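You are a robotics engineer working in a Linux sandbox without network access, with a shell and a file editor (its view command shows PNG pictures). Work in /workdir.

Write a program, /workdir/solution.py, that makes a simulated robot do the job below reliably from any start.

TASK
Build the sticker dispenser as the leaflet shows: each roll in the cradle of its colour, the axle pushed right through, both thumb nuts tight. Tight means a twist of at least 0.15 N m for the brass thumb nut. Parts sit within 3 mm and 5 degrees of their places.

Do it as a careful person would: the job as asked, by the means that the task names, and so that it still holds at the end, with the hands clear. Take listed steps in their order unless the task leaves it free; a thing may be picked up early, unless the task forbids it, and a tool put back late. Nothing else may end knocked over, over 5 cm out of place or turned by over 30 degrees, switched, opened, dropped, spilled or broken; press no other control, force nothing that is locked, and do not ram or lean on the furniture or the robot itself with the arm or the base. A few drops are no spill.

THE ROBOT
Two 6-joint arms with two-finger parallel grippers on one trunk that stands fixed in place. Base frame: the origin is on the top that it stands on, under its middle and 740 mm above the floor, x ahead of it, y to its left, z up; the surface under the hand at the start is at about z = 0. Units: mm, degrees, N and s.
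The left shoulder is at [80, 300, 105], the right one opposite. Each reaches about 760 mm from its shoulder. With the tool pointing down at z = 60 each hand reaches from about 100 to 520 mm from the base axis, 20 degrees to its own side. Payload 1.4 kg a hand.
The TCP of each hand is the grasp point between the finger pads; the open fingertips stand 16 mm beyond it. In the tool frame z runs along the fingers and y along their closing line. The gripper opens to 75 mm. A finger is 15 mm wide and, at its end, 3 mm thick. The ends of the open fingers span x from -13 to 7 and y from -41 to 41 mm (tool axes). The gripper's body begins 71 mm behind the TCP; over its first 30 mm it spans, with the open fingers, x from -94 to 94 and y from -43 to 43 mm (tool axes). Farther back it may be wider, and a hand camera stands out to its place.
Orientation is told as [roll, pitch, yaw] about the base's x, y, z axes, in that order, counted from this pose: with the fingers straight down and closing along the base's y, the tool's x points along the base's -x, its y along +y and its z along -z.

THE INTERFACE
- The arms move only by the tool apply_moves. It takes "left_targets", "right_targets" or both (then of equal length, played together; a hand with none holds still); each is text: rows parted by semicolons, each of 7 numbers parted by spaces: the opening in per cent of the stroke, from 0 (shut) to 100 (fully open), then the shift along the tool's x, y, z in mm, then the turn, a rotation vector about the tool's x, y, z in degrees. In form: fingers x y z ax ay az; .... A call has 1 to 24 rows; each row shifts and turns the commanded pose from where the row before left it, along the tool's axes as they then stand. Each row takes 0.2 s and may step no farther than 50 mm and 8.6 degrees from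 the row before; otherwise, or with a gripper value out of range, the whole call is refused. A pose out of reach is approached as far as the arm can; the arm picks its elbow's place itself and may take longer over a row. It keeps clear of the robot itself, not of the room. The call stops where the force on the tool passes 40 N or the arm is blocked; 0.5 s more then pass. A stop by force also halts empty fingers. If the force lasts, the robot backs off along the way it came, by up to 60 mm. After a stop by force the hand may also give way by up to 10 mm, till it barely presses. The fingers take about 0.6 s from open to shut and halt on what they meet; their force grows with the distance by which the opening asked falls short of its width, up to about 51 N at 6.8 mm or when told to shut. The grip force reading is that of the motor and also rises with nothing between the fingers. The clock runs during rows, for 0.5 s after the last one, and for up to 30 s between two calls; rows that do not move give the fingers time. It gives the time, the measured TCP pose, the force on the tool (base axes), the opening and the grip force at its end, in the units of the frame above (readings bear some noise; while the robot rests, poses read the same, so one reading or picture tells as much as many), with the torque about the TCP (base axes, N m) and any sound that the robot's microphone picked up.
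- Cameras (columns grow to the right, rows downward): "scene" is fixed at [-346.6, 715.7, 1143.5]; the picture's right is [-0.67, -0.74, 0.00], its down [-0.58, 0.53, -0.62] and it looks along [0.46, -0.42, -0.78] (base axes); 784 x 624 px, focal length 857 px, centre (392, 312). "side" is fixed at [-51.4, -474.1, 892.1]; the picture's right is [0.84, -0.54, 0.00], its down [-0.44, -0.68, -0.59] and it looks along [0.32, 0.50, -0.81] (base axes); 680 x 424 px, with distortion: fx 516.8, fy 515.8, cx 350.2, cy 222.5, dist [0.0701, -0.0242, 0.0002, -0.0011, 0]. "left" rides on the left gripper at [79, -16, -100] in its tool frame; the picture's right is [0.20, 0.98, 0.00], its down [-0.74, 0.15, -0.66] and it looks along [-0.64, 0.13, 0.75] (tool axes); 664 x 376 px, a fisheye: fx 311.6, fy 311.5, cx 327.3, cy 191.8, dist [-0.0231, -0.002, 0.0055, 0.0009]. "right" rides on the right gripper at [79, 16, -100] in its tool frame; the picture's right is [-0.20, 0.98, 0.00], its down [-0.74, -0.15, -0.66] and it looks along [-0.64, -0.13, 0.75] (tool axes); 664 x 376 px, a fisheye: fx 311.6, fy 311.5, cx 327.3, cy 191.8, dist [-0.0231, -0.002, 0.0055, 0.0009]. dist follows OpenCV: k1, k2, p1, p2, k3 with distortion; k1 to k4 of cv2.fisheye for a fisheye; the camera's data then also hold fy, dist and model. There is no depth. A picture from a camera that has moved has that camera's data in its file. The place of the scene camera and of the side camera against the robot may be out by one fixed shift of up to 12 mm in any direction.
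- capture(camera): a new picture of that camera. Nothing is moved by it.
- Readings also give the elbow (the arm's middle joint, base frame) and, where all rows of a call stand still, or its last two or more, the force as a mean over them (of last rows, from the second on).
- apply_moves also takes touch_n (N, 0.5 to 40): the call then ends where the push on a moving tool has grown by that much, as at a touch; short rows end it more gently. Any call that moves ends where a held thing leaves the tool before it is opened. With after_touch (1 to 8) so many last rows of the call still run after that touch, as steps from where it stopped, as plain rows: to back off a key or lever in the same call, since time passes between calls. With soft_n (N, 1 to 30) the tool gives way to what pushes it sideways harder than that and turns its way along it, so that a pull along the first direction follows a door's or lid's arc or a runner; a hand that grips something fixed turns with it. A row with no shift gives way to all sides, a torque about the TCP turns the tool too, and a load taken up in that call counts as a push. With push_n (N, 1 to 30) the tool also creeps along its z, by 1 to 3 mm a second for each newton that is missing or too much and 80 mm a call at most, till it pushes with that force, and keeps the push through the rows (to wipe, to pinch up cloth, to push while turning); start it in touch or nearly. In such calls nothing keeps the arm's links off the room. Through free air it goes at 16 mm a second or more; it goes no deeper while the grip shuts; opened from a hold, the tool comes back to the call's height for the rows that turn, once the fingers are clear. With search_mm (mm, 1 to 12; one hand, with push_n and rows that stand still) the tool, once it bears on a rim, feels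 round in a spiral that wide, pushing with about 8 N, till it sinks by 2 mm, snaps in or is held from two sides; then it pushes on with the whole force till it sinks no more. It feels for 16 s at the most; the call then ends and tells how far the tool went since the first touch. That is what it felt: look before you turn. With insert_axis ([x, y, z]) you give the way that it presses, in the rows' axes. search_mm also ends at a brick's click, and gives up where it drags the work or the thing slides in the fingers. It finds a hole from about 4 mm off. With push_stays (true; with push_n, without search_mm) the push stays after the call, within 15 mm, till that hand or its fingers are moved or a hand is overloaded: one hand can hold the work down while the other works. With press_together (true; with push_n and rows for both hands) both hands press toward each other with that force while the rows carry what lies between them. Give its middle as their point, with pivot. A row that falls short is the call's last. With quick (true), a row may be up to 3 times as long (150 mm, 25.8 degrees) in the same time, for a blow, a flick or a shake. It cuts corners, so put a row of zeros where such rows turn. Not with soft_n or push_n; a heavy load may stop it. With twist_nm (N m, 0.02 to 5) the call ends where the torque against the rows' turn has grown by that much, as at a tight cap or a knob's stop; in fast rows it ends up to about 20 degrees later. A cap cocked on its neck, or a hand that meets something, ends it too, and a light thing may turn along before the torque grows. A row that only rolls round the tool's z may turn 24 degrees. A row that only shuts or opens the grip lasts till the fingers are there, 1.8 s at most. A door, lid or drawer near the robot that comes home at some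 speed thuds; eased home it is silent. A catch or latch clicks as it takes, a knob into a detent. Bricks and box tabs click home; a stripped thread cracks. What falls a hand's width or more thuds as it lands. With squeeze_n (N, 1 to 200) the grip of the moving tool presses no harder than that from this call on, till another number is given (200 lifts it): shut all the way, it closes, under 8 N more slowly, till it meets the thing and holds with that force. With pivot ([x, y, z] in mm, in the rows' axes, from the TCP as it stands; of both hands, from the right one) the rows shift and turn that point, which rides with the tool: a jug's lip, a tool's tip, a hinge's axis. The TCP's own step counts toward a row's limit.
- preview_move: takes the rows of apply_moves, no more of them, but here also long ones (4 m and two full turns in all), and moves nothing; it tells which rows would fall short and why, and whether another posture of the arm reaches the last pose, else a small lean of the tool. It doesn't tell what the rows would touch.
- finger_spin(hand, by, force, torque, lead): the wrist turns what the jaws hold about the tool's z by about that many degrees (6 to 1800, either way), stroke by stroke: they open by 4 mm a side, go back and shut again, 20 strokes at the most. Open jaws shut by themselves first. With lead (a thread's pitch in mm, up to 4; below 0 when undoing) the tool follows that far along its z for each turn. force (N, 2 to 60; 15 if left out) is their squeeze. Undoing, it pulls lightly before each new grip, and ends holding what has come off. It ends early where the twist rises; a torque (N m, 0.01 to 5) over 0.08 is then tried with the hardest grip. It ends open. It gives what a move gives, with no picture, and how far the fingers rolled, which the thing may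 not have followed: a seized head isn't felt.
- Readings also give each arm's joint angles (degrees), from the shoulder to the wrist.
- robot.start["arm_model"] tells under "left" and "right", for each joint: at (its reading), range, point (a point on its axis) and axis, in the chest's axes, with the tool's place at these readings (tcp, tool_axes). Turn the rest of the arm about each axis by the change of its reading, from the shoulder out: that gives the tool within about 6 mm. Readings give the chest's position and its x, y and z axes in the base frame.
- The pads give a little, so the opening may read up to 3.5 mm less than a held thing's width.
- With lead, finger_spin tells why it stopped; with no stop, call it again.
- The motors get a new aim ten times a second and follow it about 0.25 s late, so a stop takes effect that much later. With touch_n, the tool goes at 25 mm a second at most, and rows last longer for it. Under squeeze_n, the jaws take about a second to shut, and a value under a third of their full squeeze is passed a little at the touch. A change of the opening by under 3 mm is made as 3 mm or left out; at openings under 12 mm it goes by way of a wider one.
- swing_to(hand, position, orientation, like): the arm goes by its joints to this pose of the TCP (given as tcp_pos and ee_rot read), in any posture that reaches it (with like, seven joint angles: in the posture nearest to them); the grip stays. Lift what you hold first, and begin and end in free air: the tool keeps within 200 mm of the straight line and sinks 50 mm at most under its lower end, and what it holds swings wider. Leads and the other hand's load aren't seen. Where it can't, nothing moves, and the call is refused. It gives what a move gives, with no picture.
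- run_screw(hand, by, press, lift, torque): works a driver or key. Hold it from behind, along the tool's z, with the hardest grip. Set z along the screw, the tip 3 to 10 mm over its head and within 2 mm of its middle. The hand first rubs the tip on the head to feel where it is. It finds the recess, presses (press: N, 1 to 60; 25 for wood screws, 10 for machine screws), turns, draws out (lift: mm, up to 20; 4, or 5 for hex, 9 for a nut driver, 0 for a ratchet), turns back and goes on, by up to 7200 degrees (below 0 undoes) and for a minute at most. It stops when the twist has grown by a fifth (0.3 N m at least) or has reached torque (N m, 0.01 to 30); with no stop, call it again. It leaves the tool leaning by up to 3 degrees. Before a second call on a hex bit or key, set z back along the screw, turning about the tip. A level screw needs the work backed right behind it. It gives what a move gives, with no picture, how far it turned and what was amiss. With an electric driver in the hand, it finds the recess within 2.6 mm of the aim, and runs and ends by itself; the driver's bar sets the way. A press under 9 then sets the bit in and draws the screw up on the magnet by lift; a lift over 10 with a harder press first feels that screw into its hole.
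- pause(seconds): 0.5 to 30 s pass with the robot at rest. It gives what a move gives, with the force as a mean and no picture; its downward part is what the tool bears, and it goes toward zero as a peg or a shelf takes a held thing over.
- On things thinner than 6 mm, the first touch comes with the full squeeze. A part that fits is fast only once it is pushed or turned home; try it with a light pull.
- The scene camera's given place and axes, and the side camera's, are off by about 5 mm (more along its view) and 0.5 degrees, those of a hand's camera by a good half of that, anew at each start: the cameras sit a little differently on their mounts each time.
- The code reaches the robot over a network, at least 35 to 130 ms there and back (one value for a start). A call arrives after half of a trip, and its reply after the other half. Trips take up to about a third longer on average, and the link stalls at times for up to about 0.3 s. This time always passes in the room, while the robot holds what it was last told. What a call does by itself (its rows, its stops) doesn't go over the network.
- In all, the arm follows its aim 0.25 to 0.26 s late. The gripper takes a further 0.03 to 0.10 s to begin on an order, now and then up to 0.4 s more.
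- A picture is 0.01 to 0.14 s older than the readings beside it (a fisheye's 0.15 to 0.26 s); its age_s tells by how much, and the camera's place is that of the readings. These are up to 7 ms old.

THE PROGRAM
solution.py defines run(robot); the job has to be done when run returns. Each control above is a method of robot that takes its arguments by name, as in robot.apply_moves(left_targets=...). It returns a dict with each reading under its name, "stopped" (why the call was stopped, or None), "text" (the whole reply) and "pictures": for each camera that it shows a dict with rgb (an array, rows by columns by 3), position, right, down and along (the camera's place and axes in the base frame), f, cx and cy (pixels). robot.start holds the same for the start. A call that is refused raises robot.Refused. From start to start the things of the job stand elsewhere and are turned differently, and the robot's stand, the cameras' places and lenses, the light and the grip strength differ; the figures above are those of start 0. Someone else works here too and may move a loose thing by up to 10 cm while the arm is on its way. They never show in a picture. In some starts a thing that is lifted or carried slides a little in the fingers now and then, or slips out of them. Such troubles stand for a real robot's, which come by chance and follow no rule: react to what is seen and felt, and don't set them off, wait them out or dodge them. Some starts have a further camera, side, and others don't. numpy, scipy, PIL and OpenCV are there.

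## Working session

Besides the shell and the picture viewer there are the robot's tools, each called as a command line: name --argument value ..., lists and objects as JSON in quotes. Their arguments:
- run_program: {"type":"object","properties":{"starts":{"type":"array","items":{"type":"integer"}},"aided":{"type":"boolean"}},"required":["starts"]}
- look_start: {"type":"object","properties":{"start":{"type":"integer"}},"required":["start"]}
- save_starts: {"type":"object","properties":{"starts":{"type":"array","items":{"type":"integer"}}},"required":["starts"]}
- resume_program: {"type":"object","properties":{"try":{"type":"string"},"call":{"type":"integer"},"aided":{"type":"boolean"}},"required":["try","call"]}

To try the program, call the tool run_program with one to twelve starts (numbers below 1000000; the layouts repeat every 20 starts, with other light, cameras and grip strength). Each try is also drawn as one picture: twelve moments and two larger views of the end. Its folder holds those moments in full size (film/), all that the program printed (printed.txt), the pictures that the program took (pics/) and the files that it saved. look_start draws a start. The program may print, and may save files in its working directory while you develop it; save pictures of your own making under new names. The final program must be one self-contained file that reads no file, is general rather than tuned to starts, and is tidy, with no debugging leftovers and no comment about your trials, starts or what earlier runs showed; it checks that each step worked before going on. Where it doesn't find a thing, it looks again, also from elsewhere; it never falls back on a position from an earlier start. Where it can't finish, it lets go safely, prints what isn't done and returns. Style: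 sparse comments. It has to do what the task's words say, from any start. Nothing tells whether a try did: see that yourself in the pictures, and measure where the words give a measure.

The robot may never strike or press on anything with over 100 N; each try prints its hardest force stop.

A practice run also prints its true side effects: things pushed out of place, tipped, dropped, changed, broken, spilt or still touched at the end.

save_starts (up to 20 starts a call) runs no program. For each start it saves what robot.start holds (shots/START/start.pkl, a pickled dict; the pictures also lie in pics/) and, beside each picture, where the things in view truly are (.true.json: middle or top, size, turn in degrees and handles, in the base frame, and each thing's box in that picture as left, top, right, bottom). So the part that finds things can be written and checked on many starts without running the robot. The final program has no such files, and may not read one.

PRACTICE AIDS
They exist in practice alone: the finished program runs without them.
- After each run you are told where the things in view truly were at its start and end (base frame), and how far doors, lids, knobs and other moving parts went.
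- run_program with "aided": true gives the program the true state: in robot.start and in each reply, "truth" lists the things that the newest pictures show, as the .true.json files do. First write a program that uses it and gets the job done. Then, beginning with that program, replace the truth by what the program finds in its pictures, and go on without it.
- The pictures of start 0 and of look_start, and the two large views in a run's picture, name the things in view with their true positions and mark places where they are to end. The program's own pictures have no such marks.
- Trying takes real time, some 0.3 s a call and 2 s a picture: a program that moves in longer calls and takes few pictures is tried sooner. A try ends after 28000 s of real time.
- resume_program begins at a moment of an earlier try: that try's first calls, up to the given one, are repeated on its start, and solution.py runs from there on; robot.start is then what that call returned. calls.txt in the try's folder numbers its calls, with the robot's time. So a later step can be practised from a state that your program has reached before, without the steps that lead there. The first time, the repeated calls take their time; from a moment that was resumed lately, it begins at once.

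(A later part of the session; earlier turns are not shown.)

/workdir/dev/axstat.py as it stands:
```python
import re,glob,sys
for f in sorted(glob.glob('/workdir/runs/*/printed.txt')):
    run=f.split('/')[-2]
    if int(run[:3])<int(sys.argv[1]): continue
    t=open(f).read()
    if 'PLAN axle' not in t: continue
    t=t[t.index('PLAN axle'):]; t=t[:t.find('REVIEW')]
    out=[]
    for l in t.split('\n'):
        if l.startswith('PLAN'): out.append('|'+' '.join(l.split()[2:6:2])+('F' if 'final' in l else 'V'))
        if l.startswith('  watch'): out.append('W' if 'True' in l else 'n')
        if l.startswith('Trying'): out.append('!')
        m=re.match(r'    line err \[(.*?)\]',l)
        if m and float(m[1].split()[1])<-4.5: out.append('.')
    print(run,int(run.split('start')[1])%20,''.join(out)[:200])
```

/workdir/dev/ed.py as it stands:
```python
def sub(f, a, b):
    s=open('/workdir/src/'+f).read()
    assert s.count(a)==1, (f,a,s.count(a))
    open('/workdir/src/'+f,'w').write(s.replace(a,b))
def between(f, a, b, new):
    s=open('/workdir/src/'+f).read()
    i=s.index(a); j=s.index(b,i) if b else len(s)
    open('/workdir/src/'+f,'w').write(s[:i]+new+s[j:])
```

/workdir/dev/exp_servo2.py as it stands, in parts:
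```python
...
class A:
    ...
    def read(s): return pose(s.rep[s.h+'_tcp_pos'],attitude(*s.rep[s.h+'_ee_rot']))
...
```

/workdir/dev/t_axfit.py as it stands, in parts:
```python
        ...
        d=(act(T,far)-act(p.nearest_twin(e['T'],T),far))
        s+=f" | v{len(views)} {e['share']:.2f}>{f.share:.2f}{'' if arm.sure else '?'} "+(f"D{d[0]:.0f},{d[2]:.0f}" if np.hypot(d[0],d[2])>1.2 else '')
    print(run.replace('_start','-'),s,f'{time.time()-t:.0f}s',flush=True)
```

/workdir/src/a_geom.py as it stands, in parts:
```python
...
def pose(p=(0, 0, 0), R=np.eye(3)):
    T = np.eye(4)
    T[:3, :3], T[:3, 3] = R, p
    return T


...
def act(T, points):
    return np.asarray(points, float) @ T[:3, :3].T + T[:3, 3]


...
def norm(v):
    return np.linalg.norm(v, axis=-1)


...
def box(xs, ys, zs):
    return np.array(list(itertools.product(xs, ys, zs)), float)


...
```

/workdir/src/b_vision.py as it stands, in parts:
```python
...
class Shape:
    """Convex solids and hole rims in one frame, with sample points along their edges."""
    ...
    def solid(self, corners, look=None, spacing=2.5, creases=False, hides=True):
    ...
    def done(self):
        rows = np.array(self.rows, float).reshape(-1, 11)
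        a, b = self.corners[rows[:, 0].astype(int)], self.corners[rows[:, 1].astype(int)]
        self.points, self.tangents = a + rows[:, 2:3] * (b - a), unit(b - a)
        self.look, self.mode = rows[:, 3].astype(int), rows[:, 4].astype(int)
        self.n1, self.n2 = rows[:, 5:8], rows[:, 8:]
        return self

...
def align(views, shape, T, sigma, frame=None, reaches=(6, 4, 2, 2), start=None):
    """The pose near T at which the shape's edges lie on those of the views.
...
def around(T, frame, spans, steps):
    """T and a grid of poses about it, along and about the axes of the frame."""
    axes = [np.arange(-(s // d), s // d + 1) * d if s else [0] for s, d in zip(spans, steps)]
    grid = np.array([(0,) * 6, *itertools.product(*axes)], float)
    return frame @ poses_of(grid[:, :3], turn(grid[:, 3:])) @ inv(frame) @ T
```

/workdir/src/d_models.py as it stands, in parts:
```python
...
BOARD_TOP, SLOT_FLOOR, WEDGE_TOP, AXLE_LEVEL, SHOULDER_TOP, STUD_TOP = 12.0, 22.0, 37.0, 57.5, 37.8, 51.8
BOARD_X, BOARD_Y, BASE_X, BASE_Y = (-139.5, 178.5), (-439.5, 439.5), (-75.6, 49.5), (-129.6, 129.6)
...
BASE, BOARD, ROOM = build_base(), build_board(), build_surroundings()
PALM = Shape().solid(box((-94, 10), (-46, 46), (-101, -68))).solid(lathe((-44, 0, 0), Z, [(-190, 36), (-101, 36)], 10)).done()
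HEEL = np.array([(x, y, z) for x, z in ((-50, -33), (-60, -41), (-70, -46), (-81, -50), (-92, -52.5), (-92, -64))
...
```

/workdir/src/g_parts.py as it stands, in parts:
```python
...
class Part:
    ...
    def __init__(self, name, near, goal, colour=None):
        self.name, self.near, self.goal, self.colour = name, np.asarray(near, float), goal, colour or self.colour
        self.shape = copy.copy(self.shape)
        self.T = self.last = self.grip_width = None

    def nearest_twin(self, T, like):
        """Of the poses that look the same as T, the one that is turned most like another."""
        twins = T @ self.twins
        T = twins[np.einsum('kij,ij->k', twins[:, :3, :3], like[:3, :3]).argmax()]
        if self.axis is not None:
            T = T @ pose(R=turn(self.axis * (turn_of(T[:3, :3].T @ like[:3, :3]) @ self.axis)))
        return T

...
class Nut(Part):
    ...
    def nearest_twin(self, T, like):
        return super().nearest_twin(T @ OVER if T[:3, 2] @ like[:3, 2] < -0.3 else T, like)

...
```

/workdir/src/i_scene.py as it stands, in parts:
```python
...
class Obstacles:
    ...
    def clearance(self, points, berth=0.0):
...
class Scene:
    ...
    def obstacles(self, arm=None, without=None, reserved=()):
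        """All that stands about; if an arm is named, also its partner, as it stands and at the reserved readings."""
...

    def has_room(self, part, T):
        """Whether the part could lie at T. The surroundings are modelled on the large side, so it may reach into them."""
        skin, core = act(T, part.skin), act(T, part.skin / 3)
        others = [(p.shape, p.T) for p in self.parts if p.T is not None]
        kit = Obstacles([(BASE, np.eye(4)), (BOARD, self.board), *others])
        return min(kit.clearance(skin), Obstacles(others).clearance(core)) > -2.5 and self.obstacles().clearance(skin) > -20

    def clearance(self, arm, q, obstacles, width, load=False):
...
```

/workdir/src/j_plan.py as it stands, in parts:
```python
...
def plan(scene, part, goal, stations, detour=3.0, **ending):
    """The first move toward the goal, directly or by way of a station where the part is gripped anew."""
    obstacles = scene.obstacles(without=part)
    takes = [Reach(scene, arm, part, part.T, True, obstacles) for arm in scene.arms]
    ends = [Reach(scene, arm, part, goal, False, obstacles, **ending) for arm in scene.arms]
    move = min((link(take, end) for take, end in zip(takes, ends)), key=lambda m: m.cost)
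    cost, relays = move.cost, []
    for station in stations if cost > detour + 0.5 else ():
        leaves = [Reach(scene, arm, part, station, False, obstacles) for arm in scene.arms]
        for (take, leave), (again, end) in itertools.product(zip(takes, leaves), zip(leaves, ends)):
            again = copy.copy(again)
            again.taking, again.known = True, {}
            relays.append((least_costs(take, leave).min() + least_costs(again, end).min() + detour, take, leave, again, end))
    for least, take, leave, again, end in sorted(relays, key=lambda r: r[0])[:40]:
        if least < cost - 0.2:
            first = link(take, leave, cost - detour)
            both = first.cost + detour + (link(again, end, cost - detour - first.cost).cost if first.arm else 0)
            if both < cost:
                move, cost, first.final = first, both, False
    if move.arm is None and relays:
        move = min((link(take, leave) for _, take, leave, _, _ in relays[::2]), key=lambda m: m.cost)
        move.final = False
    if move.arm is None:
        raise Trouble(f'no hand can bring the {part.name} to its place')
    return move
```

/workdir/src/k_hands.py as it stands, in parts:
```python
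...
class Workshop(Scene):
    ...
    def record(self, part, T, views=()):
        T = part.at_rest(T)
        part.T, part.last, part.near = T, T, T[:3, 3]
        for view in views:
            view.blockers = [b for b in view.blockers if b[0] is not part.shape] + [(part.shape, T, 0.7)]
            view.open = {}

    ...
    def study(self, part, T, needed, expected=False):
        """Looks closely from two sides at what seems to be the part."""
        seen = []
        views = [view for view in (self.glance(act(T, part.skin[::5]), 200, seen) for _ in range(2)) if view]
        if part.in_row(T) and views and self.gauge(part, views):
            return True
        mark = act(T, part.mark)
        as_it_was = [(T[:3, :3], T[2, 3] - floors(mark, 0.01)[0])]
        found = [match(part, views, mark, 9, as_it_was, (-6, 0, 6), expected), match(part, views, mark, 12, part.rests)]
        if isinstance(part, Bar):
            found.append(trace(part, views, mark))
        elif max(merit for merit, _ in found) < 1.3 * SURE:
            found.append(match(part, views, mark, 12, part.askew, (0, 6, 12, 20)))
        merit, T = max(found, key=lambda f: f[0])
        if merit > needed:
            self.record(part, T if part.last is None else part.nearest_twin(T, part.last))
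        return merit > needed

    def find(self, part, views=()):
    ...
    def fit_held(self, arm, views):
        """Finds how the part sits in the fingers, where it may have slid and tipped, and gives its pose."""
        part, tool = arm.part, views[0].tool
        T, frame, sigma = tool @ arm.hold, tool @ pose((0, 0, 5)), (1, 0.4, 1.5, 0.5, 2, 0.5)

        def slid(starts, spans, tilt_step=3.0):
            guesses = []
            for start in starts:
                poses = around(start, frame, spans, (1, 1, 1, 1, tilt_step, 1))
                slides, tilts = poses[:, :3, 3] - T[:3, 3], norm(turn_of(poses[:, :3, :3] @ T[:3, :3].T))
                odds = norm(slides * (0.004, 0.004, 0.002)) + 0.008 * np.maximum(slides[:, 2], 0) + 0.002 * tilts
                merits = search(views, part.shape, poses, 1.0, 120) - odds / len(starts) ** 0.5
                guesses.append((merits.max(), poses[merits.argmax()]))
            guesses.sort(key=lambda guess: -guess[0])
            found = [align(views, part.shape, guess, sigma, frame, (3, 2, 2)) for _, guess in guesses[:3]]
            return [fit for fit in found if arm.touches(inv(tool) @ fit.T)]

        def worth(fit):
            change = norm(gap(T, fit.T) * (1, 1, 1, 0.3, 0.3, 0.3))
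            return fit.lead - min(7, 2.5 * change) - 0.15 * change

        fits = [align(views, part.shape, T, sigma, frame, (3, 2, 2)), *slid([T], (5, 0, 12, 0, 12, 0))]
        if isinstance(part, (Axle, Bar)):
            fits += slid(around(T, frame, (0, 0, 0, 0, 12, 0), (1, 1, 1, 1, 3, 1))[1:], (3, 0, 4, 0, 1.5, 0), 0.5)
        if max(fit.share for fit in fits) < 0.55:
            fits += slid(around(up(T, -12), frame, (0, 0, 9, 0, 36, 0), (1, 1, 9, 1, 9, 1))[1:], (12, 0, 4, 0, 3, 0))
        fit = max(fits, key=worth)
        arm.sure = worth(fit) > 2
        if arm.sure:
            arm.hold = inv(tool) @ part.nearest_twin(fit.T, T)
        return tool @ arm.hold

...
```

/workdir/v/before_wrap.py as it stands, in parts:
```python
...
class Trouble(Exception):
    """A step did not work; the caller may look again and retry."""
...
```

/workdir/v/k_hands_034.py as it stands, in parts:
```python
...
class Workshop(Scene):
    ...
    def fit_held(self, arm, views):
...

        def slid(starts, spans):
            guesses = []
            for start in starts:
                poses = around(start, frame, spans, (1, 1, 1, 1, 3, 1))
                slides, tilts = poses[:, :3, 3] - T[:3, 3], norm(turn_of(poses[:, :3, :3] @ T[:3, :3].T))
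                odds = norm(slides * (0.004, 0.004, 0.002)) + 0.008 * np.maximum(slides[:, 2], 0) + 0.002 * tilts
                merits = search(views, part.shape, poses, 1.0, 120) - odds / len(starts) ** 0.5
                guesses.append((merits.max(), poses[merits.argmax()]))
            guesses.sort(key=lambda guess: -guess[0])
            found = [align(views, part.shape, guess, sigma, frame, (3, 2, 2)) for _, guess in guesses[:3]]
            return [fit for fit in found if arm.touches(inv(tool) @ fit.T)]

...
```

View /workdir/v/m.png

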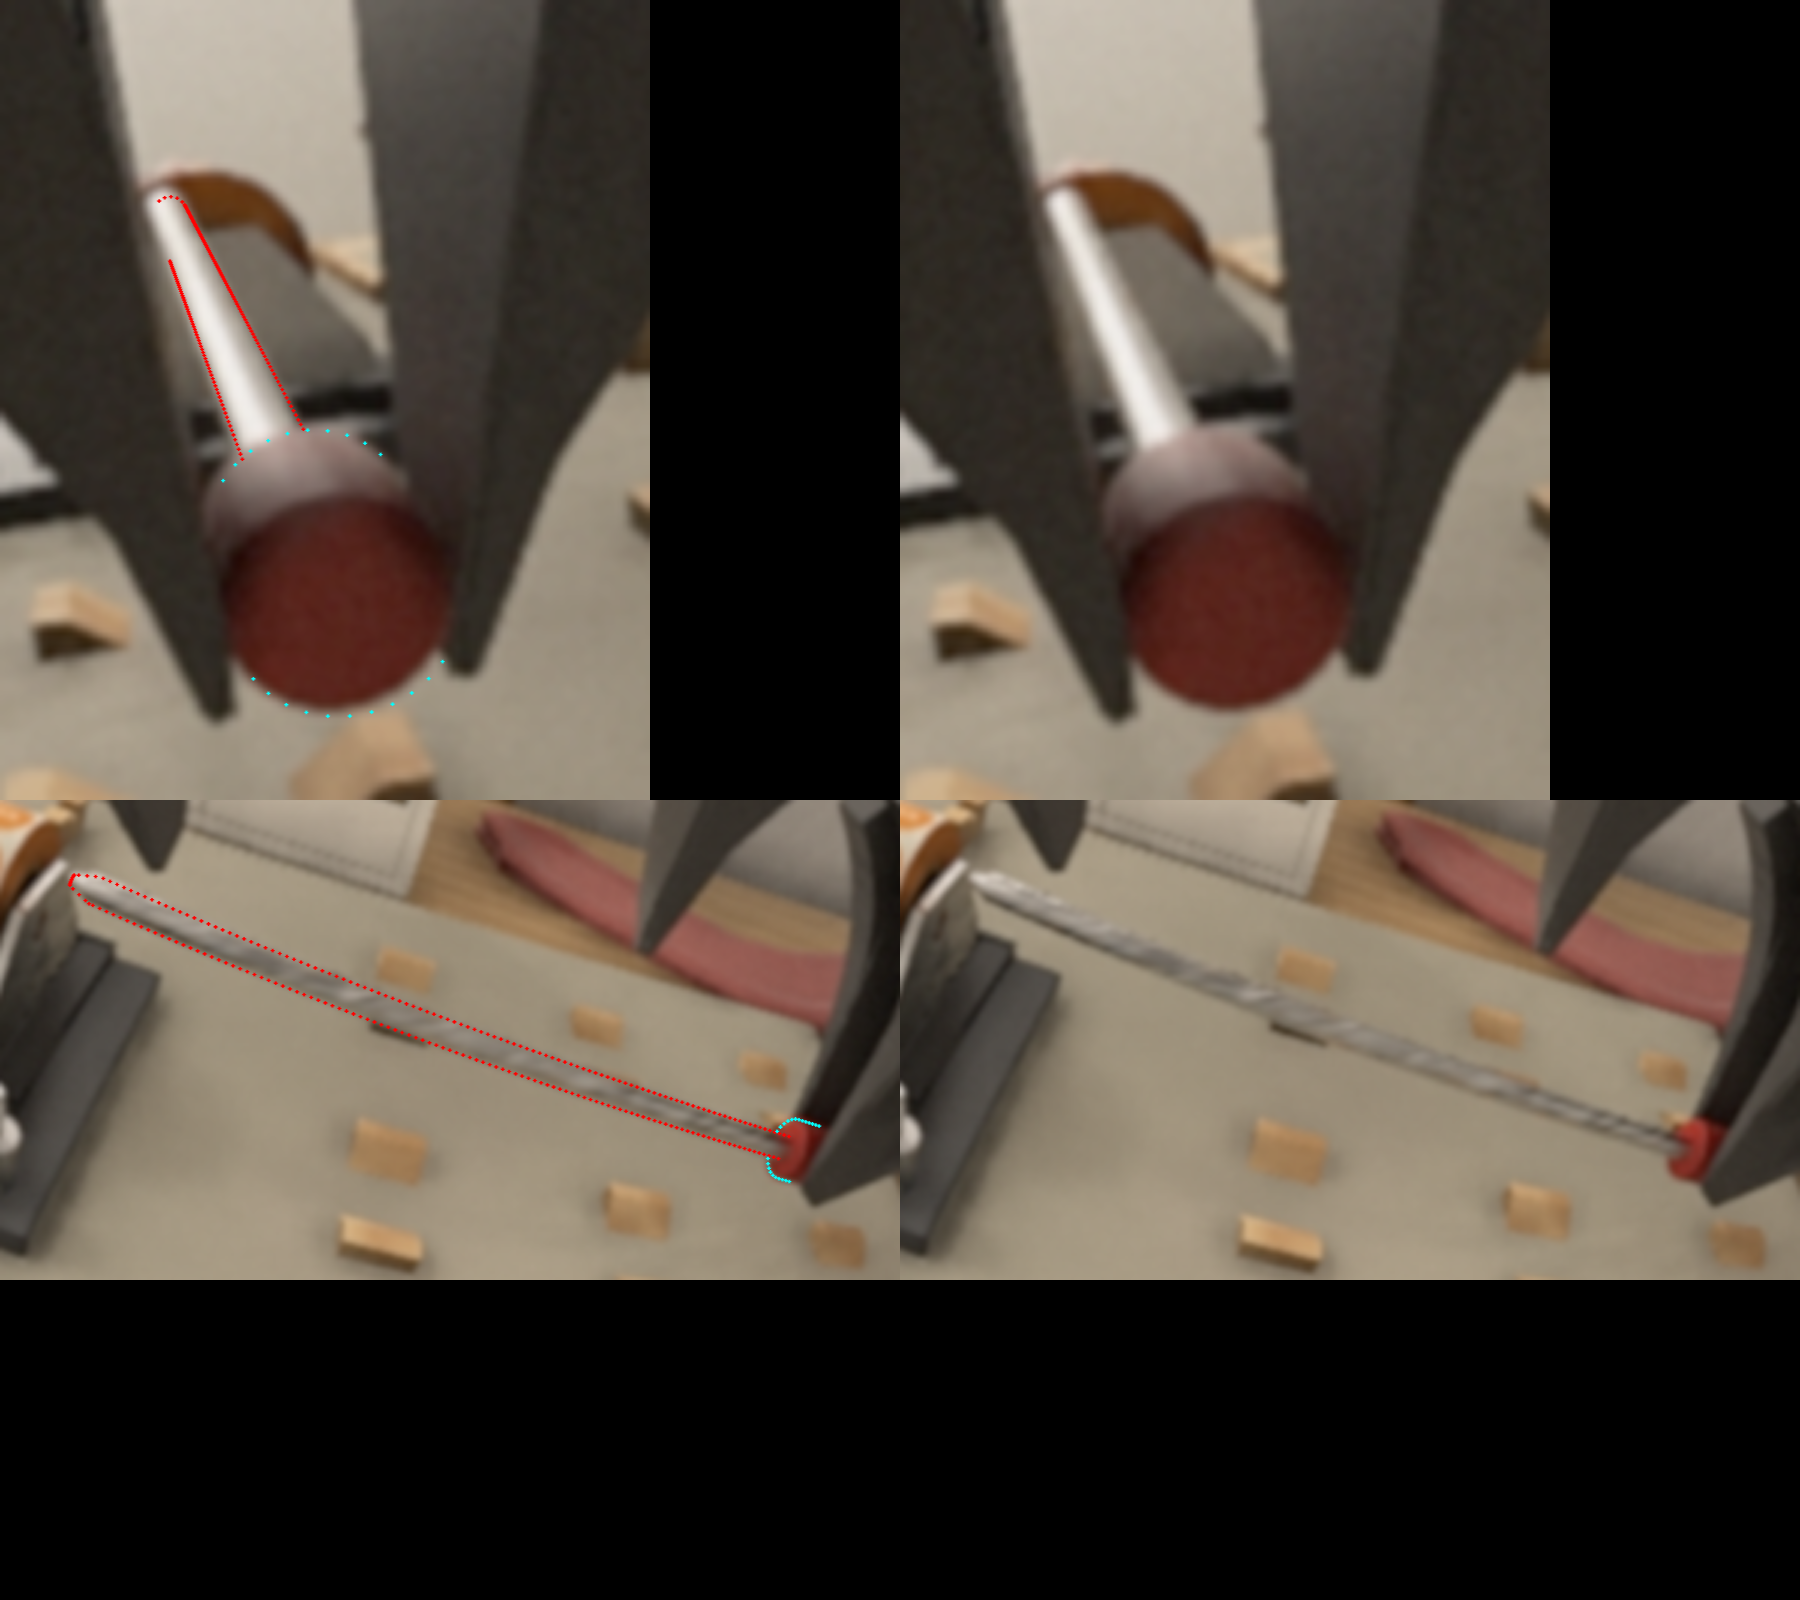

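```bash
cd /workdir; cp v/k_hands_034.py src/k_hands.py; python - <<'E'
exec(open('dev/ed.py').read())
sub('k_hands.py','''        def slid(starts, spans):
            guesses = []
            for start in starts:
                poses = around(start, frame, spans, (1, 1, 1, 1, 3, 1))
''','''        def slid(starts, spans, steps=(1, 1, 1, 1, 3, 1), most=3):
            guesses = []
            for start in starts:
                poses = around(start, frame, spans, steps)
''')
sub('k_hands.py','in guesses[:3]]','in guesses[:most]]')
sub('k_hands.py','''        if max(fit.share for fit in fits) < 0.55:
''','''        if isinstance(part, (Axle, Bar)):
            tilted = around(T, frame, (0, 0, 0, 0, 12, 0), (1, 1, 1, 1, 2, 1))[1:]
            fits += slid(tilted, (2, 0, 3, 0, 1, 1), (1, 1, 1, 1, 0.5, 0.5), len(tilted))
        if max(fit.share for fit in fits) < 0.55:
''')
sub('../dev/t_axfit.py','''        s+=f" | v{len(views)} {e['share']:.2f}>{f.share:.2f}{''','''        w=align(views[-1:],p.shape,T,(.05,)*6,None,(2,)).share
        s+=f" | v{len(views)} {e['share']:.2f}>{f.share:.2f}{'(%.2f)'%w if len(views)>1 else ''}{''')
E
export OMP_NUM_THREADS=1; (timeout 560 python dev/t_axfit.py axle 0 2 > v/o0.txt 2>&1 &  timeout 560 python dev/t_axfit.py axle 1 2 > v/o1.txt 2>&1; wait); sort v/o0.txt v/o1.txt
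```

```text
029-100  | v1 0.86>0.77 D4,-7 | v2 0.85>0.84(0.88) D2,-2 | v2 0.83>0.82(0.87)  2s
029-66  | v1 0.80>0.84 D1,3 | v2 0.74>0.78(0.76)  | v2 0.62>0.66(0.63)  2s
029-68  | v1 0.60>0.65 D-3,8 | v1 0.60>0.63 D-2,5 | v1 0.53>0.55 D-2,4 1s
029-68  | v1 0.65>0.72 D3,-14 | v2 0.53>0.65(0.80) D0,2 | v2 0.70>0.70(0.81)  3s
029-68  | v1 0.68>0.73 D-11,14 | v1 0.70>0.75 D-8,10 | v1 0.65>0.69 D-7,8 1s
029-72  | v1 0.83>0.88 D-5,6 | v2 0.46>0.68(0.71) D7,-6 | v2 0.47>0.72(0.76) D7,-6 2s
029-76  | v1 0.80>0.82 D-1,-9 | v2 0.77>0.80(0.82)  | v2 0.80>0.80(0.83)  2s
029-77  | v1 0.80>0.83 D-4,-11 | v2 0.64>0.66(0.63) D-1,1 | v2 0.63>0.62(0.60)  2s
029-78  | v1 0.78>0.82 D-3,-9 | v2 0.50>0.74(0.73) D-2,-4 | v2 0.48>0.67(0.67) D-2,-3 2s
029-79  | v1 0.78>0.81 D4,-11 | v2 0.67>0.84(0.81) D-1,3 | v2 0.66>0.84(0.83) D-1,2 3s
029-83  | v1 0.61>0.62  | v2 0.61>0.61(0.69)  | v2 0.69>0.67(0.72) D-1,1 3s
029-84  | v1 0.74>0.81 D-8,6 | v2 0.43>0.59(0.55) D4,-4 | v2 0.40>0.56(0.51) D4,-5 2s
029-85  | v1 0.73>0.74 D6,-6 | v2 0.50>0.60(0.53) D-2,3 | v2 0.52>0.59(0.51) D-2,3 2s
029-95  | v1 0.76>0.77 D4,-10 | v2 0.74>0.75(0.72)  | v2 0.72>0.72(0.68)  2s
030-104  | v1 0.24>0.78 D7,-27 | v2 0.61>0.52(0.75) D5,-3 | v2 0.63>0.61(0.80) D4,-2 3s
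030-105  | v1 0.89>0.89  | v2 0.58>0.76(0.85) D-3,15 | v2 0.62>0.84(0.85) D-2,11 3s
030-108  | v1 0.86>0.85  | v2 0.66>0.73(0.80) D-1,6 | v2 0.67>0.77(0.86) D-1,5 3s
030-112  | v1 0.56>0.76 D7,-22 | v2 0.73>0.62(0.79) D5,-4 | v2 0.71>0.71(0.74)  3s
030-113  | v1 0.57>0.85 D3,-10 | v2 0.59>0.69(0.79) D-1,2 | v2 0.70>0.70(0.85)  3s
030-81  | v1 0.85>0.78 D3,-8 | v2 0.66>0.81(0.79) D-1,3 | v2 0.80>0.79(0.82)  3s
030-82  | v1 0.86>0.87 D-3,-8 | v2 0.72>0.79(0.79) D-1,2 | v2 0.79>0.77(0.77)  2s
030-87  | v1 0.85>0.88  | v2 0.68>0.71(0.69) D-2,1 | v2 0.73>0.71(0.71) D-1,1 2s
030-89  | v1 0.78>0.85 D6,18 | v2 0.77>0.78(0.77)  | v2 0.72>0.73(0.69)  2s
030-90  | v1 0.81>0.81 D-0,-2 | v2 0.79>0.78(0.76)  | v2 0.82>0.83(0.83)  2s
030-91  | v1 0.68>0.69  | v2 0.76>0.76(0.79)  | v2 0.73>0.73(0.80)  2s
030-94  | v1 0.75>0.82 D11,21 | v2 0.79>0.77(0.78)  | v2 0.78>0.78(0.79)  2s
032-101  | v1 0.57>0.63 D5,-10 | v2 0.61>0.69(0.67) D-1,2 | v2 0.62>0.69(0.68) D-1,1 3s
032-102  | v1 0.75>0.76 D1,3 | v2 0.57>0.77(0.77) D-1,-1 | v2 0.71>0.72(0.72)  2s
032-103  | v1 0.77>0.86 D2,-6 | v2 0.64>0.72(0.84) D-1,6 | v2 0.65>0.72(0.84) D-1,6 3s
032-106  | v1 0.79>0.88  | v2 0.77>0.76(0.76)  | v2 0.70>0.70(0.69)  2s
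032-107  | v1 0.82>0.79 D-3,-10 | v2 0.82>0.81(0.83) D-1,1 | v2 0.72>0.72(0.73)  2s
032-109  | v1 0.87>0.87 D-2,-6 | v2 0.66>0.85(0.85) D-0,4 | v2 0.67>0.81(0.80) D0,4 2s
032-110  | v1 0.86>0.85  | v2 0.43>0.66(0.63) D-1,-8 | v2 0.40>0.63(0.64) D-1,-8 2s
032-111  | v1 0.80>0.80  | v2 0.34>0.71(0.73) D-5,-19 | v2 0.48>0.66(0.63) D-3,-9 2s
032-115  | v1 0.67>0.65 D4,-10 | v2 0.76>0.73(0.74)  | v2 0.75>0.73(0.75)  3s
032-116  | v1 0.71>0.86 D5,24 | v2 0.58>0.75(0.73) D0,-2 | v2 0.72>0.73(0.73)  2s
032-117  | v1 0.85>0.84 D-4,-11 | v2 0.74>0.77(0.78) D-1,1 | v2 0.71>0.71(0.71) D-1,1 2s
033-118  | v1 0.68>0.78 D-11,-40 | v2 0.73>0.73(0.77)  | v2 0.67>0.67(0.71)  2s
033-119  | v1 0.71>0.82 D8,-16 | v2 0.76>0.65(0.78) D5,-3 | v2 0.72>0.74(0.79) D3,-3 3s
033-120  | v1 0.92>0.93  | v2 0.68>0.74(0.63) D-2,5 | v2 0.70>0.76(0.82) D-1,3 3s
033-123  | v1 0.86>0.88 D4,-9 | v2 0.78>0.79(0.78) D1,-2 | v2 0.77>0.76(0.77) D2,-2 2s
033-124  | v1 0.87>0.85 D3,-6 | v2 0.66>0.79(0.77)  | v2 0.83>0.83(0.83)  2s
033-125  | v1 0.65>0.85 D3,-11 | v2 0.51>0.58(0.76) D-2,14 | v2 0.52>0.71(0.86) D-6,15 2s
033-128  | v1 0.36>0.36?  | v2 0.69>0.69(0.81)  | v2 0.73>0.73(0.82)  3s
033-132  | v1 0.85>0.89  | v2 0.82>0.82(0.81)  | v2 0.80>0.79(0.84)  2s
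033-133  | v1 0.87>0.79 D4,-12 | v2 0.81>0.82(0.78)  | v2 0.80>0.80(0.79)  2s
033-134  | v1 0.68>0.82 D16,32 | v2 0.71>0.71(0.73)  | v2 0.77>0.77(0.79)  2s
033-136  | v1 0.80>0.78 D-1,-5 | v2 0.67>0.69(0.70) D-2,1 | v2 0.69>0.69(0.71)  2s
033-137  | v1 0.82>0.84 D-0,-2 | v2 0.54>0.72(0.72) D-2,-2 | v2 0.61>0.63(0.59) D-1,-0 2s
034-121  | v1 0.54>0.57 D-1,3 | v2 0.62>0.69(0.79) D-3,2 | v2 0.61>0.69(0.81) D-5,3 3s
034-122  | v1 0.85>0.83 D-2,-6 | v2 0.65>0.68(0.66) D-2,2 | v2 0.68>0.69(0.69) D-1,2 2s
034-126  | v1 0.82>0.86 D0,-2 | v2 0.76>0.75(0.74)  | v2 0.74>0.73(0.72)  2s
034-127  | v1 0.82>0.85 D-0,-2 | v2 0.77>0.78(0.78)  | v2 0.66>0.65(0.64)  2s
034-129  | v1 0.83>0.82 D-2,-5 | v2 0.69>0.73(0.73) D-2,1 | v2 0.74>0.76(0.76) D-1,1 2s
034-130  | v1 0.69>0.84 D3,12 | v2 0.34>0.67(0.69) D-1,-6 | v2 0.51>0.70(0.72) D-2,2 2s
034-131  | v1 0.72>0.86 D8,29 | v2 0.40>0.70(0.73) D-2,-7 | v2 0.53>0.70(0.70) D-2,-10 2s
034-135  | v1 0.56>0.72 D6,-13 | v2 0.70>0.64(0.75) D2,-1 | v2 0.65>0.71(0.79)  3s
034-148  | v1 0.79>0.94 D4,-10 | v2 0.81>0.79(0.85)  | v2 0.75>0.75(0.84)  3s
034-154  | v1 0.82>0.82  | v2 0.47>0.77(0.79) D-3,-7 | v2 0.55>0.84(0.84) D-2,-7 2s
034-160  | v1 0.71>0.81 D2,-4 | v2 0.52>0.61(0.76) D-4,20 | v2 0.47>0.64(0.77) D-4,20 3s
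034-163  | v1 0.53>0.56 D4,-11 | v2 0.71>0.71(0.80)  | v2 0.70>0.71(0.77)  3s
```

```bash
cd /workdir; python - <<'E'
exec(open('dev/ed.py').read())
sub('k_hands.py','''        if isinstance(part, (Axle, Bar)):''','''        if len(views) > 1 and isinstance(part, (Axle, Bar)):''')
sub('k_hands.py','(2, 0, 3, 0, 1, 1), (1, 1, 1, 1, 0.5, 0.5), len(tilted))','(2, 0, 3, 0, 1, 0), (1, 1, 1, 1, 0.5, 1), len(tilted))')
E
export OMP_NUM_THREADS=1; (timeout 560 python dev/t_axfit.py axle 0 2 > v/o0.txt 2>&1 &  timeout 560 python dev/t_axfit.py axle 1 2 > v/o1.txt 2>&1; wait); sort v/o0.txt v/o1.txt > v/noyaw.txt
sed -i 's/(2, 0, 3, 0, 1, 0), (1, 1, 1, 1, 0.5, 1), len/(2, 0, 3, 0, 1, 1), (1, 1, 1, 1, 0.5, 0.5), len/' src/k_hands.py
(timeout 560 python dev/t_axfit.py axle 0 2 > v/o0.txt 2>&1 &  timeout 560 python dev/t_axfit.py axle 1 2 > v/o1.txt 2>&1; wait); sort v/o0.txt v/o1.txt > v/yaw.txt
paste <(cut -d'|' -f1,3,4 v/noyaw.txt | sed -E 's/v2 //g; s/ [0-9]+s$//') <(cut -d'|' -f3,4 v/yaw.txt | sed -E 's/v2 [0-9.]+>//g; s/ [0-9]+s$//') | awk -F'\t' '{printf "%-62s ||%s\n",$1,$2}'
```

```text
029-100  | 0.85>0.86(0.87)  | 0.83>0.83(0.86)                  || 0.85(0.86)  | 0.81(0.87) D1,-2
029-66  | 0.74>0.73(0.77)  | 0.62>0.65(0.62)                   || 0.78(0.76)  | 0.66(0.63) 
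029-68  | v1 0.60>0.59  | v1 0.53>0.51 D0,-1                   || v1 0.60>0.59  | v1 0.53>0.51 D0,-1
029-68  | 0.53>0.70(0.78) D-0,2 | 0.70>0.70(0.81)              || 0.71(0.80) D-1,2 | 0.69(0.81) 
029-68  | v1 0.70>0.70  | v1 0.65>0.65                         || v1 0.70>0.70  | v1 0.65>0.65 
029-72  | 0.46>0.60(0.53) D3,-5 | 0.47>0.57(0.50) D4,-5        || 0.67(0.71) D7,-6 | 0.72(0.76) D7,-6
029-76  | 0.77>0.78(0.82)  | 0.80>0.80(0.82)                   || 0.81(0.82)  | 0.80(0.82) 
029-77  | 0.64>0.65(0.64)  | 0.63>0.64(0.61)                   || 0.67(0.64) D-1,1 | 0.63(0.60) 
029-78  | 0.50>0.70(0.73) D-1,-4 | 0.48>0.66(0.66) D-1,-4      || 0.73(0.74) D-2,-3 | 0.67(0.66) D-2,-4
029-79  | 0.67>0.84(0.82) D-1,3 | 0.66>0.84(0.83) D-1,2        || 0.84(0.82) D-1,3 | 0.84(0.83) D-1,2
029-83  | 0.61>0.60(0.69)  | 0.69>0.70(0.77)                   || 0.61(0.69)  | 0.67(0.72) D-1,1
029-84  | 0.43>0.57(0.53) D4,-5 | 0.40>0.56(0.51) D4,-5        || 0.60(0.54) D4,-4 | 0.57(0.51) D4,-4
029-85  | 0.50>0.60(0.53) D-2,3 | 0.52>0.59(0.51) D-2,3        || 0.59(0.53) D-2,3 | 0.59(0.51) D-2,3
029-95  | 0.74>0.75(0.70)  | 0.72>0.72(0.68)                   || 0.75(0.70)  | 0.72(0.68) 
030-104  | 0.61>0.61(0.76)  | 0.63>0.65(0.80)                  || 0.72(0.72) D-3,1 | 0.69(0.76) D-2,2
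030-105  | 0.58>0.68(0.85) D-0,13 | 0.62>0.81(0.84) D-1,11     || 0.76(0.85) D-3,15 | 0.85(0.85) D-2,11
030-108  | 0.66>0.73(0.80) D-1,6 | 0.67>0.77(0.86) D-1,5       || 0.73(0.80) D-1,6 | 0.77(0.86) D-1,5
030-112  | 0.73>0.74(0.76)  | 0.71>0.71(0.74)                  || 0.74(0.76)  | 0.72(0.74) 
030-113  | 0.59>0.66(0.76) D-0,2 | 0.70>0.70(0.86)             || 0.69(0.80) D-1,2 | 0.70(0.85) 
030-81  | 0.66>0.81(0.79) D-1,3 | 0.80>0.80(0.83)              || 0.83(0.83) D-1,3 | 0.80(0.83) 
030-82  | 0.72>0.77(0.78)  | 0.79>0.80(0.79)                   || 0.80(0.80) D-1,2 | 0.77(0.78) 
030-87  | 0.68>0.68(0.69)  | 0.73>0.73(0.73)                   || 0.70(0.68) D-2,2 | 0.72(0.72) D-1,1
030-89  | 0.77>0.78(0.77)  | 0.72>0.73(0.68)                   || 0.78(0.77)  | 0.73(0.68) 
030-90  | 0.79>0.78(0.77)  | 0.82>0.82(0.83)                   || 0.76(0.77) D-1,1 | 0.84(0.83) 
030-91  | 0.76>0.76(0.79)  | 0.73>0.74(0.80)                   || 0.76(0.79)  | 0.73(0.80) 
030-94  | 0.79>0.77(0.79)  | 0.78>0.78(0.79)                   || 0.77(0.79)  | 0.78(0.79) 
032-101  | 0.61>0.68(0.64) D-1,2 | 0.62>0.69(0.67) D-1,2       || 0.71(0.68) D-1,2 | 0.70(0.68) D-1,2
032-102  | 0.57>0.76(0.77) D-0,-2 | 0.71>0.72(0.73)            || 0.78(0.78) D-2,-1 | 0.72(0.72) 
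032-103  | 0.64>0.71(0.83) D-1,6 | 0.65>0.73(0.85) D-1,6       || 0.72(0.82) D-1,6 | 0.72(0.83) D-1,6
032-106  | 0.77>0.76(0.75)  | 0.70>0.70(0.71)                  || 0.75(0.77) D-1,1 | 0.70(0.68) 
032-107  | 0.82>0.83(0.84)  | 0.72>0.73(0.74)                  || 0.82(0.82)  | 0.72(0.72) 
032-109  | 0.66>0.85(0.84) D1,4 | 0.67>0.82(0.81) D1,4         || 0.83(0.83) D-1,5 | 0.81(0.80) D1,3
032-110  | 0.43>0.64(0.63) D-1,-8 | 0.40>0.63(0.64) D-1,-8     || 0.66(0.63) D-1,-8 | 0.63(0.64) D-1,-8
032-111  | 0.34>0.72(0.73) D-4,-20 | 0.48>0.65(0.63) D-2,-9    || 0.72(0.73) D-4,-20 | 0.65(0.63) D-2,-10
032-115  | 0.76>0.77(0.74)  | 0.75>0.75(0.78)                  || 0.77(0.74)  | 0.73(0.75) 
032-116  | 0.58>0.75(0.74) D0,-3 | 0.72>0.72(0.73)             || 0.74(0.74) D-1,-2 | 0.72(0.73) 
032-117  | 0.74>0.80(0.80)  | 0.71>0.71(0.70)                  || 0.79(0.77) D-1,1 | 0.71(0.70) 
033-118  | 0.73>0.73(0.77)  | 0.67>0.67(0.71)                  || 0.73(0.77)  | 0.67(0.71) 
033-119  | 0.76>0.79(0.81)  | 0.72>0.73(0.80)                  || 0.79(0.81)  | 0.73(0.80) 
033-120  | 0.68>0.77(0.65) D-1,5 | 0.70>0.77(0.83) D-1,3       || 0.76(0.65) D-2,5 | 0.76(0.81) D-1,3
033-123  | 0.78>0.79(0.78)  | 0.77>0.77(0.77)                  || 0.80(0.78) D1,-1 | 0.76(0.77) 
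033-124  | 0.66>0.78(0.77)  | 0.83>0.83(0.84)                  || 0.79(0.77)  | 0.84(0.84) 
033-125  | 0.51>0.56(0.76) D1,12 | 0.52>0.58(0.83) D3,10       || 0.61(0.76) D-2,15 | 0.70(0.84) D-4,14
033-128  | 0.69>0.69(0.81)  | 0.73>0.73(0.82)                  || 0.69(0.81)  | 0.73(0.82) 
033-132  | 0.82>0.82(0.82)  | 0.80>0.80(0.85)                  || 0.82(0.82)  | 0.80(0.85) 
033-133  | 0.81>0.83(0.78)  | 0.80>0.80(0.80)                  || 0.83(0.78)  | 0.80(0.80) 
033-134  | 0.71>0.72(0.73)  | 0.77>0.78(0.80)                  || 0.71(0.72)  | 0.77(0.80) 
033-136  | 0.67>0.68(0.72)  | 0.69>0.69(0.71)                  || 0.68(0.72)  | 0.69(0.71) 
033-137  | 0.54>0.72(0.72) D-0,-3 | 0.61>0.65(0.60)            || 0.73(0.72) D-2,-2 | 0.63(0.59) D-1,-0
034-121  | 0.62>0.69(0.79) D-3,2 | 0.61>0.69(0.81) D-5,3       || 0.69(0.79) D-3,2 | 0.69(0.81) D-5,3
034-122  | 0.65>0.65(0.66)  | 0.68>0.69(0.68) D0,1             || 0.69(0.66) D-1,1 | 0.70(0.70) D-1,2
034-126  | 0.76>0.76(0.73) D1,-2 | 0.74>0.74(0.74)             || 0.76(0.73) D1,-2 | 0.74(0.74) 
034-127  | 0.77>0.78(0.78)  | 0.66>0.65(0.64)                  || 0.78(0.77)  | 0.65(0.64) 
034-129  | 0.69>0.69(0.71)  | 0.74>0.74(0.76)                  || 0.71(0.72) D-2,2 | 0.76(0.76) D-2,1
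034-130  | 0.34>0.67(0.69) D-1,-6 | 0.51>0.70(0.72) D-2,2      || 0.67(0.67) D-1,-6 | 0.71(0.72) D-1,1
034-131  | 0.40>0.70(0.73) D-2,-7 | 0.53>0.68(0.70) D-2,-9     || 0.73(0.72) D-3,-7 | 0.71(0.71) D-4,-8
034-135  | 0.70>0.72(0.79)  | 0.65>0.66(0.76)                  || 0.72(0.79)  | 0.67(0.80) 
034-148  | 0.81>0.80(0.85)  | 0.75>0.75(0.84)                  || 0.81(0.81) D-1,1 | 0.79(0.84) D-1,1
034-154  | 0.47>0.76(0.80) D-1,-7 | 0.55>0.84(0.83) D-2,-7     || 0.77(0.79) D-3,-7 | 0.84(0.84) D-2,-7
034-160  | 0.52>0.60(0.73) D-3,19 | 0.47>0.64(0.76) D-4,20     || 0.63(0.73) D-3,19 | 0.64(0.76) D-4,20
034-163  | 0.71>0.73(0.80)  | 0.70>0.71(0.78)                  || 0.72(0.79) D-1,1 | 0.72(0.77) D-2,2
```

```bash
cd /workdir; export OMP_NUM_THREADS=1; (timeout 560 python dev/t_axfit.py bar 0 2 > v/o0.txt 2>&1 &  timeout 560 python dev/t_axfit.py bar 1 2 > v/o1.txt 2>&1; wait); sort v/o0.txt v/o1.txt | grep -E "D|\?"; cat v/o0.txt v/o1.txt | wc -l; python dev/axstat.py 32 | awk '{printf "%s %s  ", substr($1,10), $4} END{print ""}'
```

```text
58
101 5.1FW  102 1.6FW  103 5.1FW..  106 1.0FW  107 1.6FW..W..  109 2.6FW  110 3.6FW..W.  111 4.0FW..W  115 5.1FW.  116 0.3FW  117 2.0FW  118 1.0FW  119 5.1FW  120 5.1FW  123 5.1FW  124 5.1FW  125 5.0FW|left  128 5.1FW  132 5.2FW  133 5.1FW  134 3.0FW  136 0.4FW  137 2.1FW  121 5.1FW  122 1.6FW  126 1.0FW  127 1.6FW  129 2.6FW  130 3.7FW.  131 4.0FW  135 5.1FW  148 5.1FW  154 2.9FW.W.  160 5.1FW...!!!!!!!  163 5.0FW  
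```

```bash
cd /workdir; grep -h -c "" /dev/null; for f in runs/0{2[4-9],3}*/printed.txt; do grep -H "Trying again" $f | sort -u; done | sed -E 's/runs\/([0-9]+)_start([0-9]+).*Trying again: /\1-\2 /; s/(purple|yellow|green|blue|red|orange) roll/roll/; s/nut [12]/nut/; s/plate [1-7]/plate/' | awk '{k=$0; sub(/^[^ ]+ /,"",k); a[k]=a[k]" "$1; n[k]++} END{for(k in a) print n[k], k, (n[k]<7?a[k]:"")}' | sort -rn | cut -c1-200
```

```text
0
10 the thumb nut slipped out. 
10 the thumb nut slid down its stud, so it has to be turned over. 
10 the thumb nut is not where it was. 
5 the right arm halted: out of reach.  026-80 029-85 030-105 032-117 033-125
2 the thumb nut is not on its stud.  026-74 027-65
2 the thumb nut has moved.  034-131 034-163
2 the thumb nut does not sit down.  027-65 029-95
2 the roll slipped out.  032-103 032-116
2 the roll is not where it was.  026-73 033-133
2 no hand can bring the axle to its place.  026-75 034-160
1 there is no free way for the right arm.  032-115
1 the thumb nut is not tight on the bar.  026-80
1 the roll has moved.  033-134
1 the peel bar slipped out.  026-65
1 the left arm halted: out of reach.  028-65
1 the axle is not where it was.  026-75
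1 the axle does not go through the plates.  029-68
1 no hand can bring the thumb nut to its place.  034-126
1 no hand can bring the peel bar to its place.  026-65
```

```bash
cd /workdir; python - <<'E'
exec(open('dev/ed.py').read())
sub('k_hands.py','''        if len(views) > 1 and isinstance(part, (Axle, Bar)):''','''        if len(views) > 1 and isinstance(part, Axle):''')
sub('k_hands.py','''        """Finds how the part sits in the fingers, where it may have slid and tipped, and gives its pose."""
''','''        """Finds how the part sits in the fingers, where it may have slid and tipped, and gives its pose.

        The hand's own camera looks along the axle and can mistake its tilt, so with a second view every tilt is tried.
        """
''')
sub('d_models.py','''PALM = Shape()''','''SLAB = Shape().solid(box(BOARD_X, BOARD_Y, (-50, BOARD_TOP))).done()
PALM = Shape()''')
sub('i_scene.py','''    def has_room(self, part, T):''','''    def plausible(self, part, T):
        """A sighting is false if it is sunk in the board, or where twice there was no way to take the part."""
        doubts = sum(norm(act(T, part.mark) - place) < 25 for place in part.doubted)
        return doubts < 2 and Obstacles([(SLAB, self.board)]).clearance(act(T, part.skin)) > -4

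    def has_room(self, part, T):''')
sub('i_scene.py','''        return min(kit.clearance(skin), Obstacles(others).clearance(core)) > -2.5 and self.obstacles().clearance(skin) > -20
''','''        room = min(kit.clearance(skin), Obstacles(others).clearance(core))
        return room > -2.5 and self.obstacles().clearance(skin) > -20 and self.plausible(part, T)
''')
sub('k_hands.py','''        merit, T = max(found, key=lambda f: f[0])
        if merit > needed:
            self.record(part, T if part.last is None else part.nearest_twin(T, part.last))
        return merit > needed
''','''        found = [(merit, T) for merit, T in found if merit > needed and self.plausible(part, T)]
        if found:
            T = max(found, key=lambda f: f[0])[1]
            self.record(part, T if part.last is None else part.nearest_twin(T, part.last))
        return bool(found)
''')
sub('g_parts.py','''        self.T = self.last = self.grip_width = None
''','''        self.T = self.last = self.grip_width = None
        self.doubted = []
''')
sub('j_plan.py','''    if move.arm is None:
        raise Trouble(f'no hand''','''    if move.arm is None:
        part.doubted.append(act(part.T, part.mark))
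        part.T = None
        raise Trouble(f'no hand''')
E
./mk.sh; cat dev/resume.py; grep -n "pic 103\|pic 104" runs/034_start160/printed.txt
```

```text
2358 solution.py
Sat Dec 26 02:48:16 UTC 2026
"""python dev/resume.py RUN (PIC | 'PLAN axle') [experiment file]: builds solution.py that resumes there; prints the call."""
import sys, base64, zlib, re
exec(open('/workdir/dev/lib.py').read())
run, at = sys.argv[1], sys.argv[2]
text = open(f'/workdir/runs/{run}/printed.txt').read()
if not at.isdigit():
    at = re.findall(r'\] pic (\d+) ', text[:text.index(at)])[-1]
n = int(at)
log = load(run)
b = Belief()
first = log[min(log)]
boot = first.get('boot')
if boot:
    b.kit, b.x, b.P = boot
else:
    k = [float(v) for v in re.findall(r'^kit \[(.*)\]', text, re.M)[-1].split()]
    b.kit = pose((k[0], k[1], 0))
qs, board = {}, np.eye(4)
for m in sorted(log):
    r = log[m]
    if m > n: break
    if r['side'] in qs: b.drift(r['side'], abs(r['q'] - qs[r['side']]))
    qs[r['side']] = r['q']
    if 'board' not in r or re.search(rf'\] pic {m} .*NOT LOCATED', text): continue
    step = gap(np.eye(4), r['board'] @ inv(board)); board = r['board']
    if abs(step).max() > 0.01: b.unsettle(step)
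    b.learn(r['side'], r['q'], r['tool'], np.diag([.25, .25, .3, .07, .07, .07]) ** 2)
r = log[n]
parts = {name: T for name, _, T in r['items']}
parts.update({name: T for name, _, T in r['fits']})
arms = {}
for side in ('left', 'right'):
    q = [x for m, x in sorted(log.items()) if x['side'] == side and (m <= n or boot)]
    q = ([x for x in q if x['n'] <= n] or q or [None])[-1]
    arms[side] = dict(mount=q['mount'], balance=q['balance'], lens=q['lens']) if q else first['arms'][side]
state = dict(kit=b.kit, x=b.x, P=b.P, board=board, parts=parts, arms=arms)
calls = [l.split() for l in open(f'/workdir/runs/{run}/calls.txt')]
caps = [c for c in calls if c[3] == 'capture']
call = r.get('call') or int(caps[n - 1][0])
src = ''.join(open(f).read() for f in sorted(glob.glob('/workdir/src/[a-z]_*.py')))
def plain(v):
    if isinstance(v, dict): return '{' + ', '.join(f'{k!r}: {plain(x)}' for k, x in v.items()) + '}'
    if isinstance(v, np.ndarray): return f'np.array({v.tolist()!r})'
    return repr(v.item() if isinstance(v, np.generic) else v)
src += f'\nBOOT = {plain(state)}\nCALL0 = {call}\n' + (open(sys.argv[3]).read() if len(sys.argv) > 3 else '')
open('/workdir/solution.py', 'w').write(src)
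print('try', run, 'call', call, 'pic', n, 't', r['t'], [' '.join(c) for c in calls if c[0] == str(call)])
447:[681] pic 103 right kit 0.46/251 [-0.92  0.85  0.23 -0.02  0.02  0.22] 
450:[693] pic 104 left kit 0.79/611 [-0.15  1.4  -0.14  0.14  0.1   0.21] 
```

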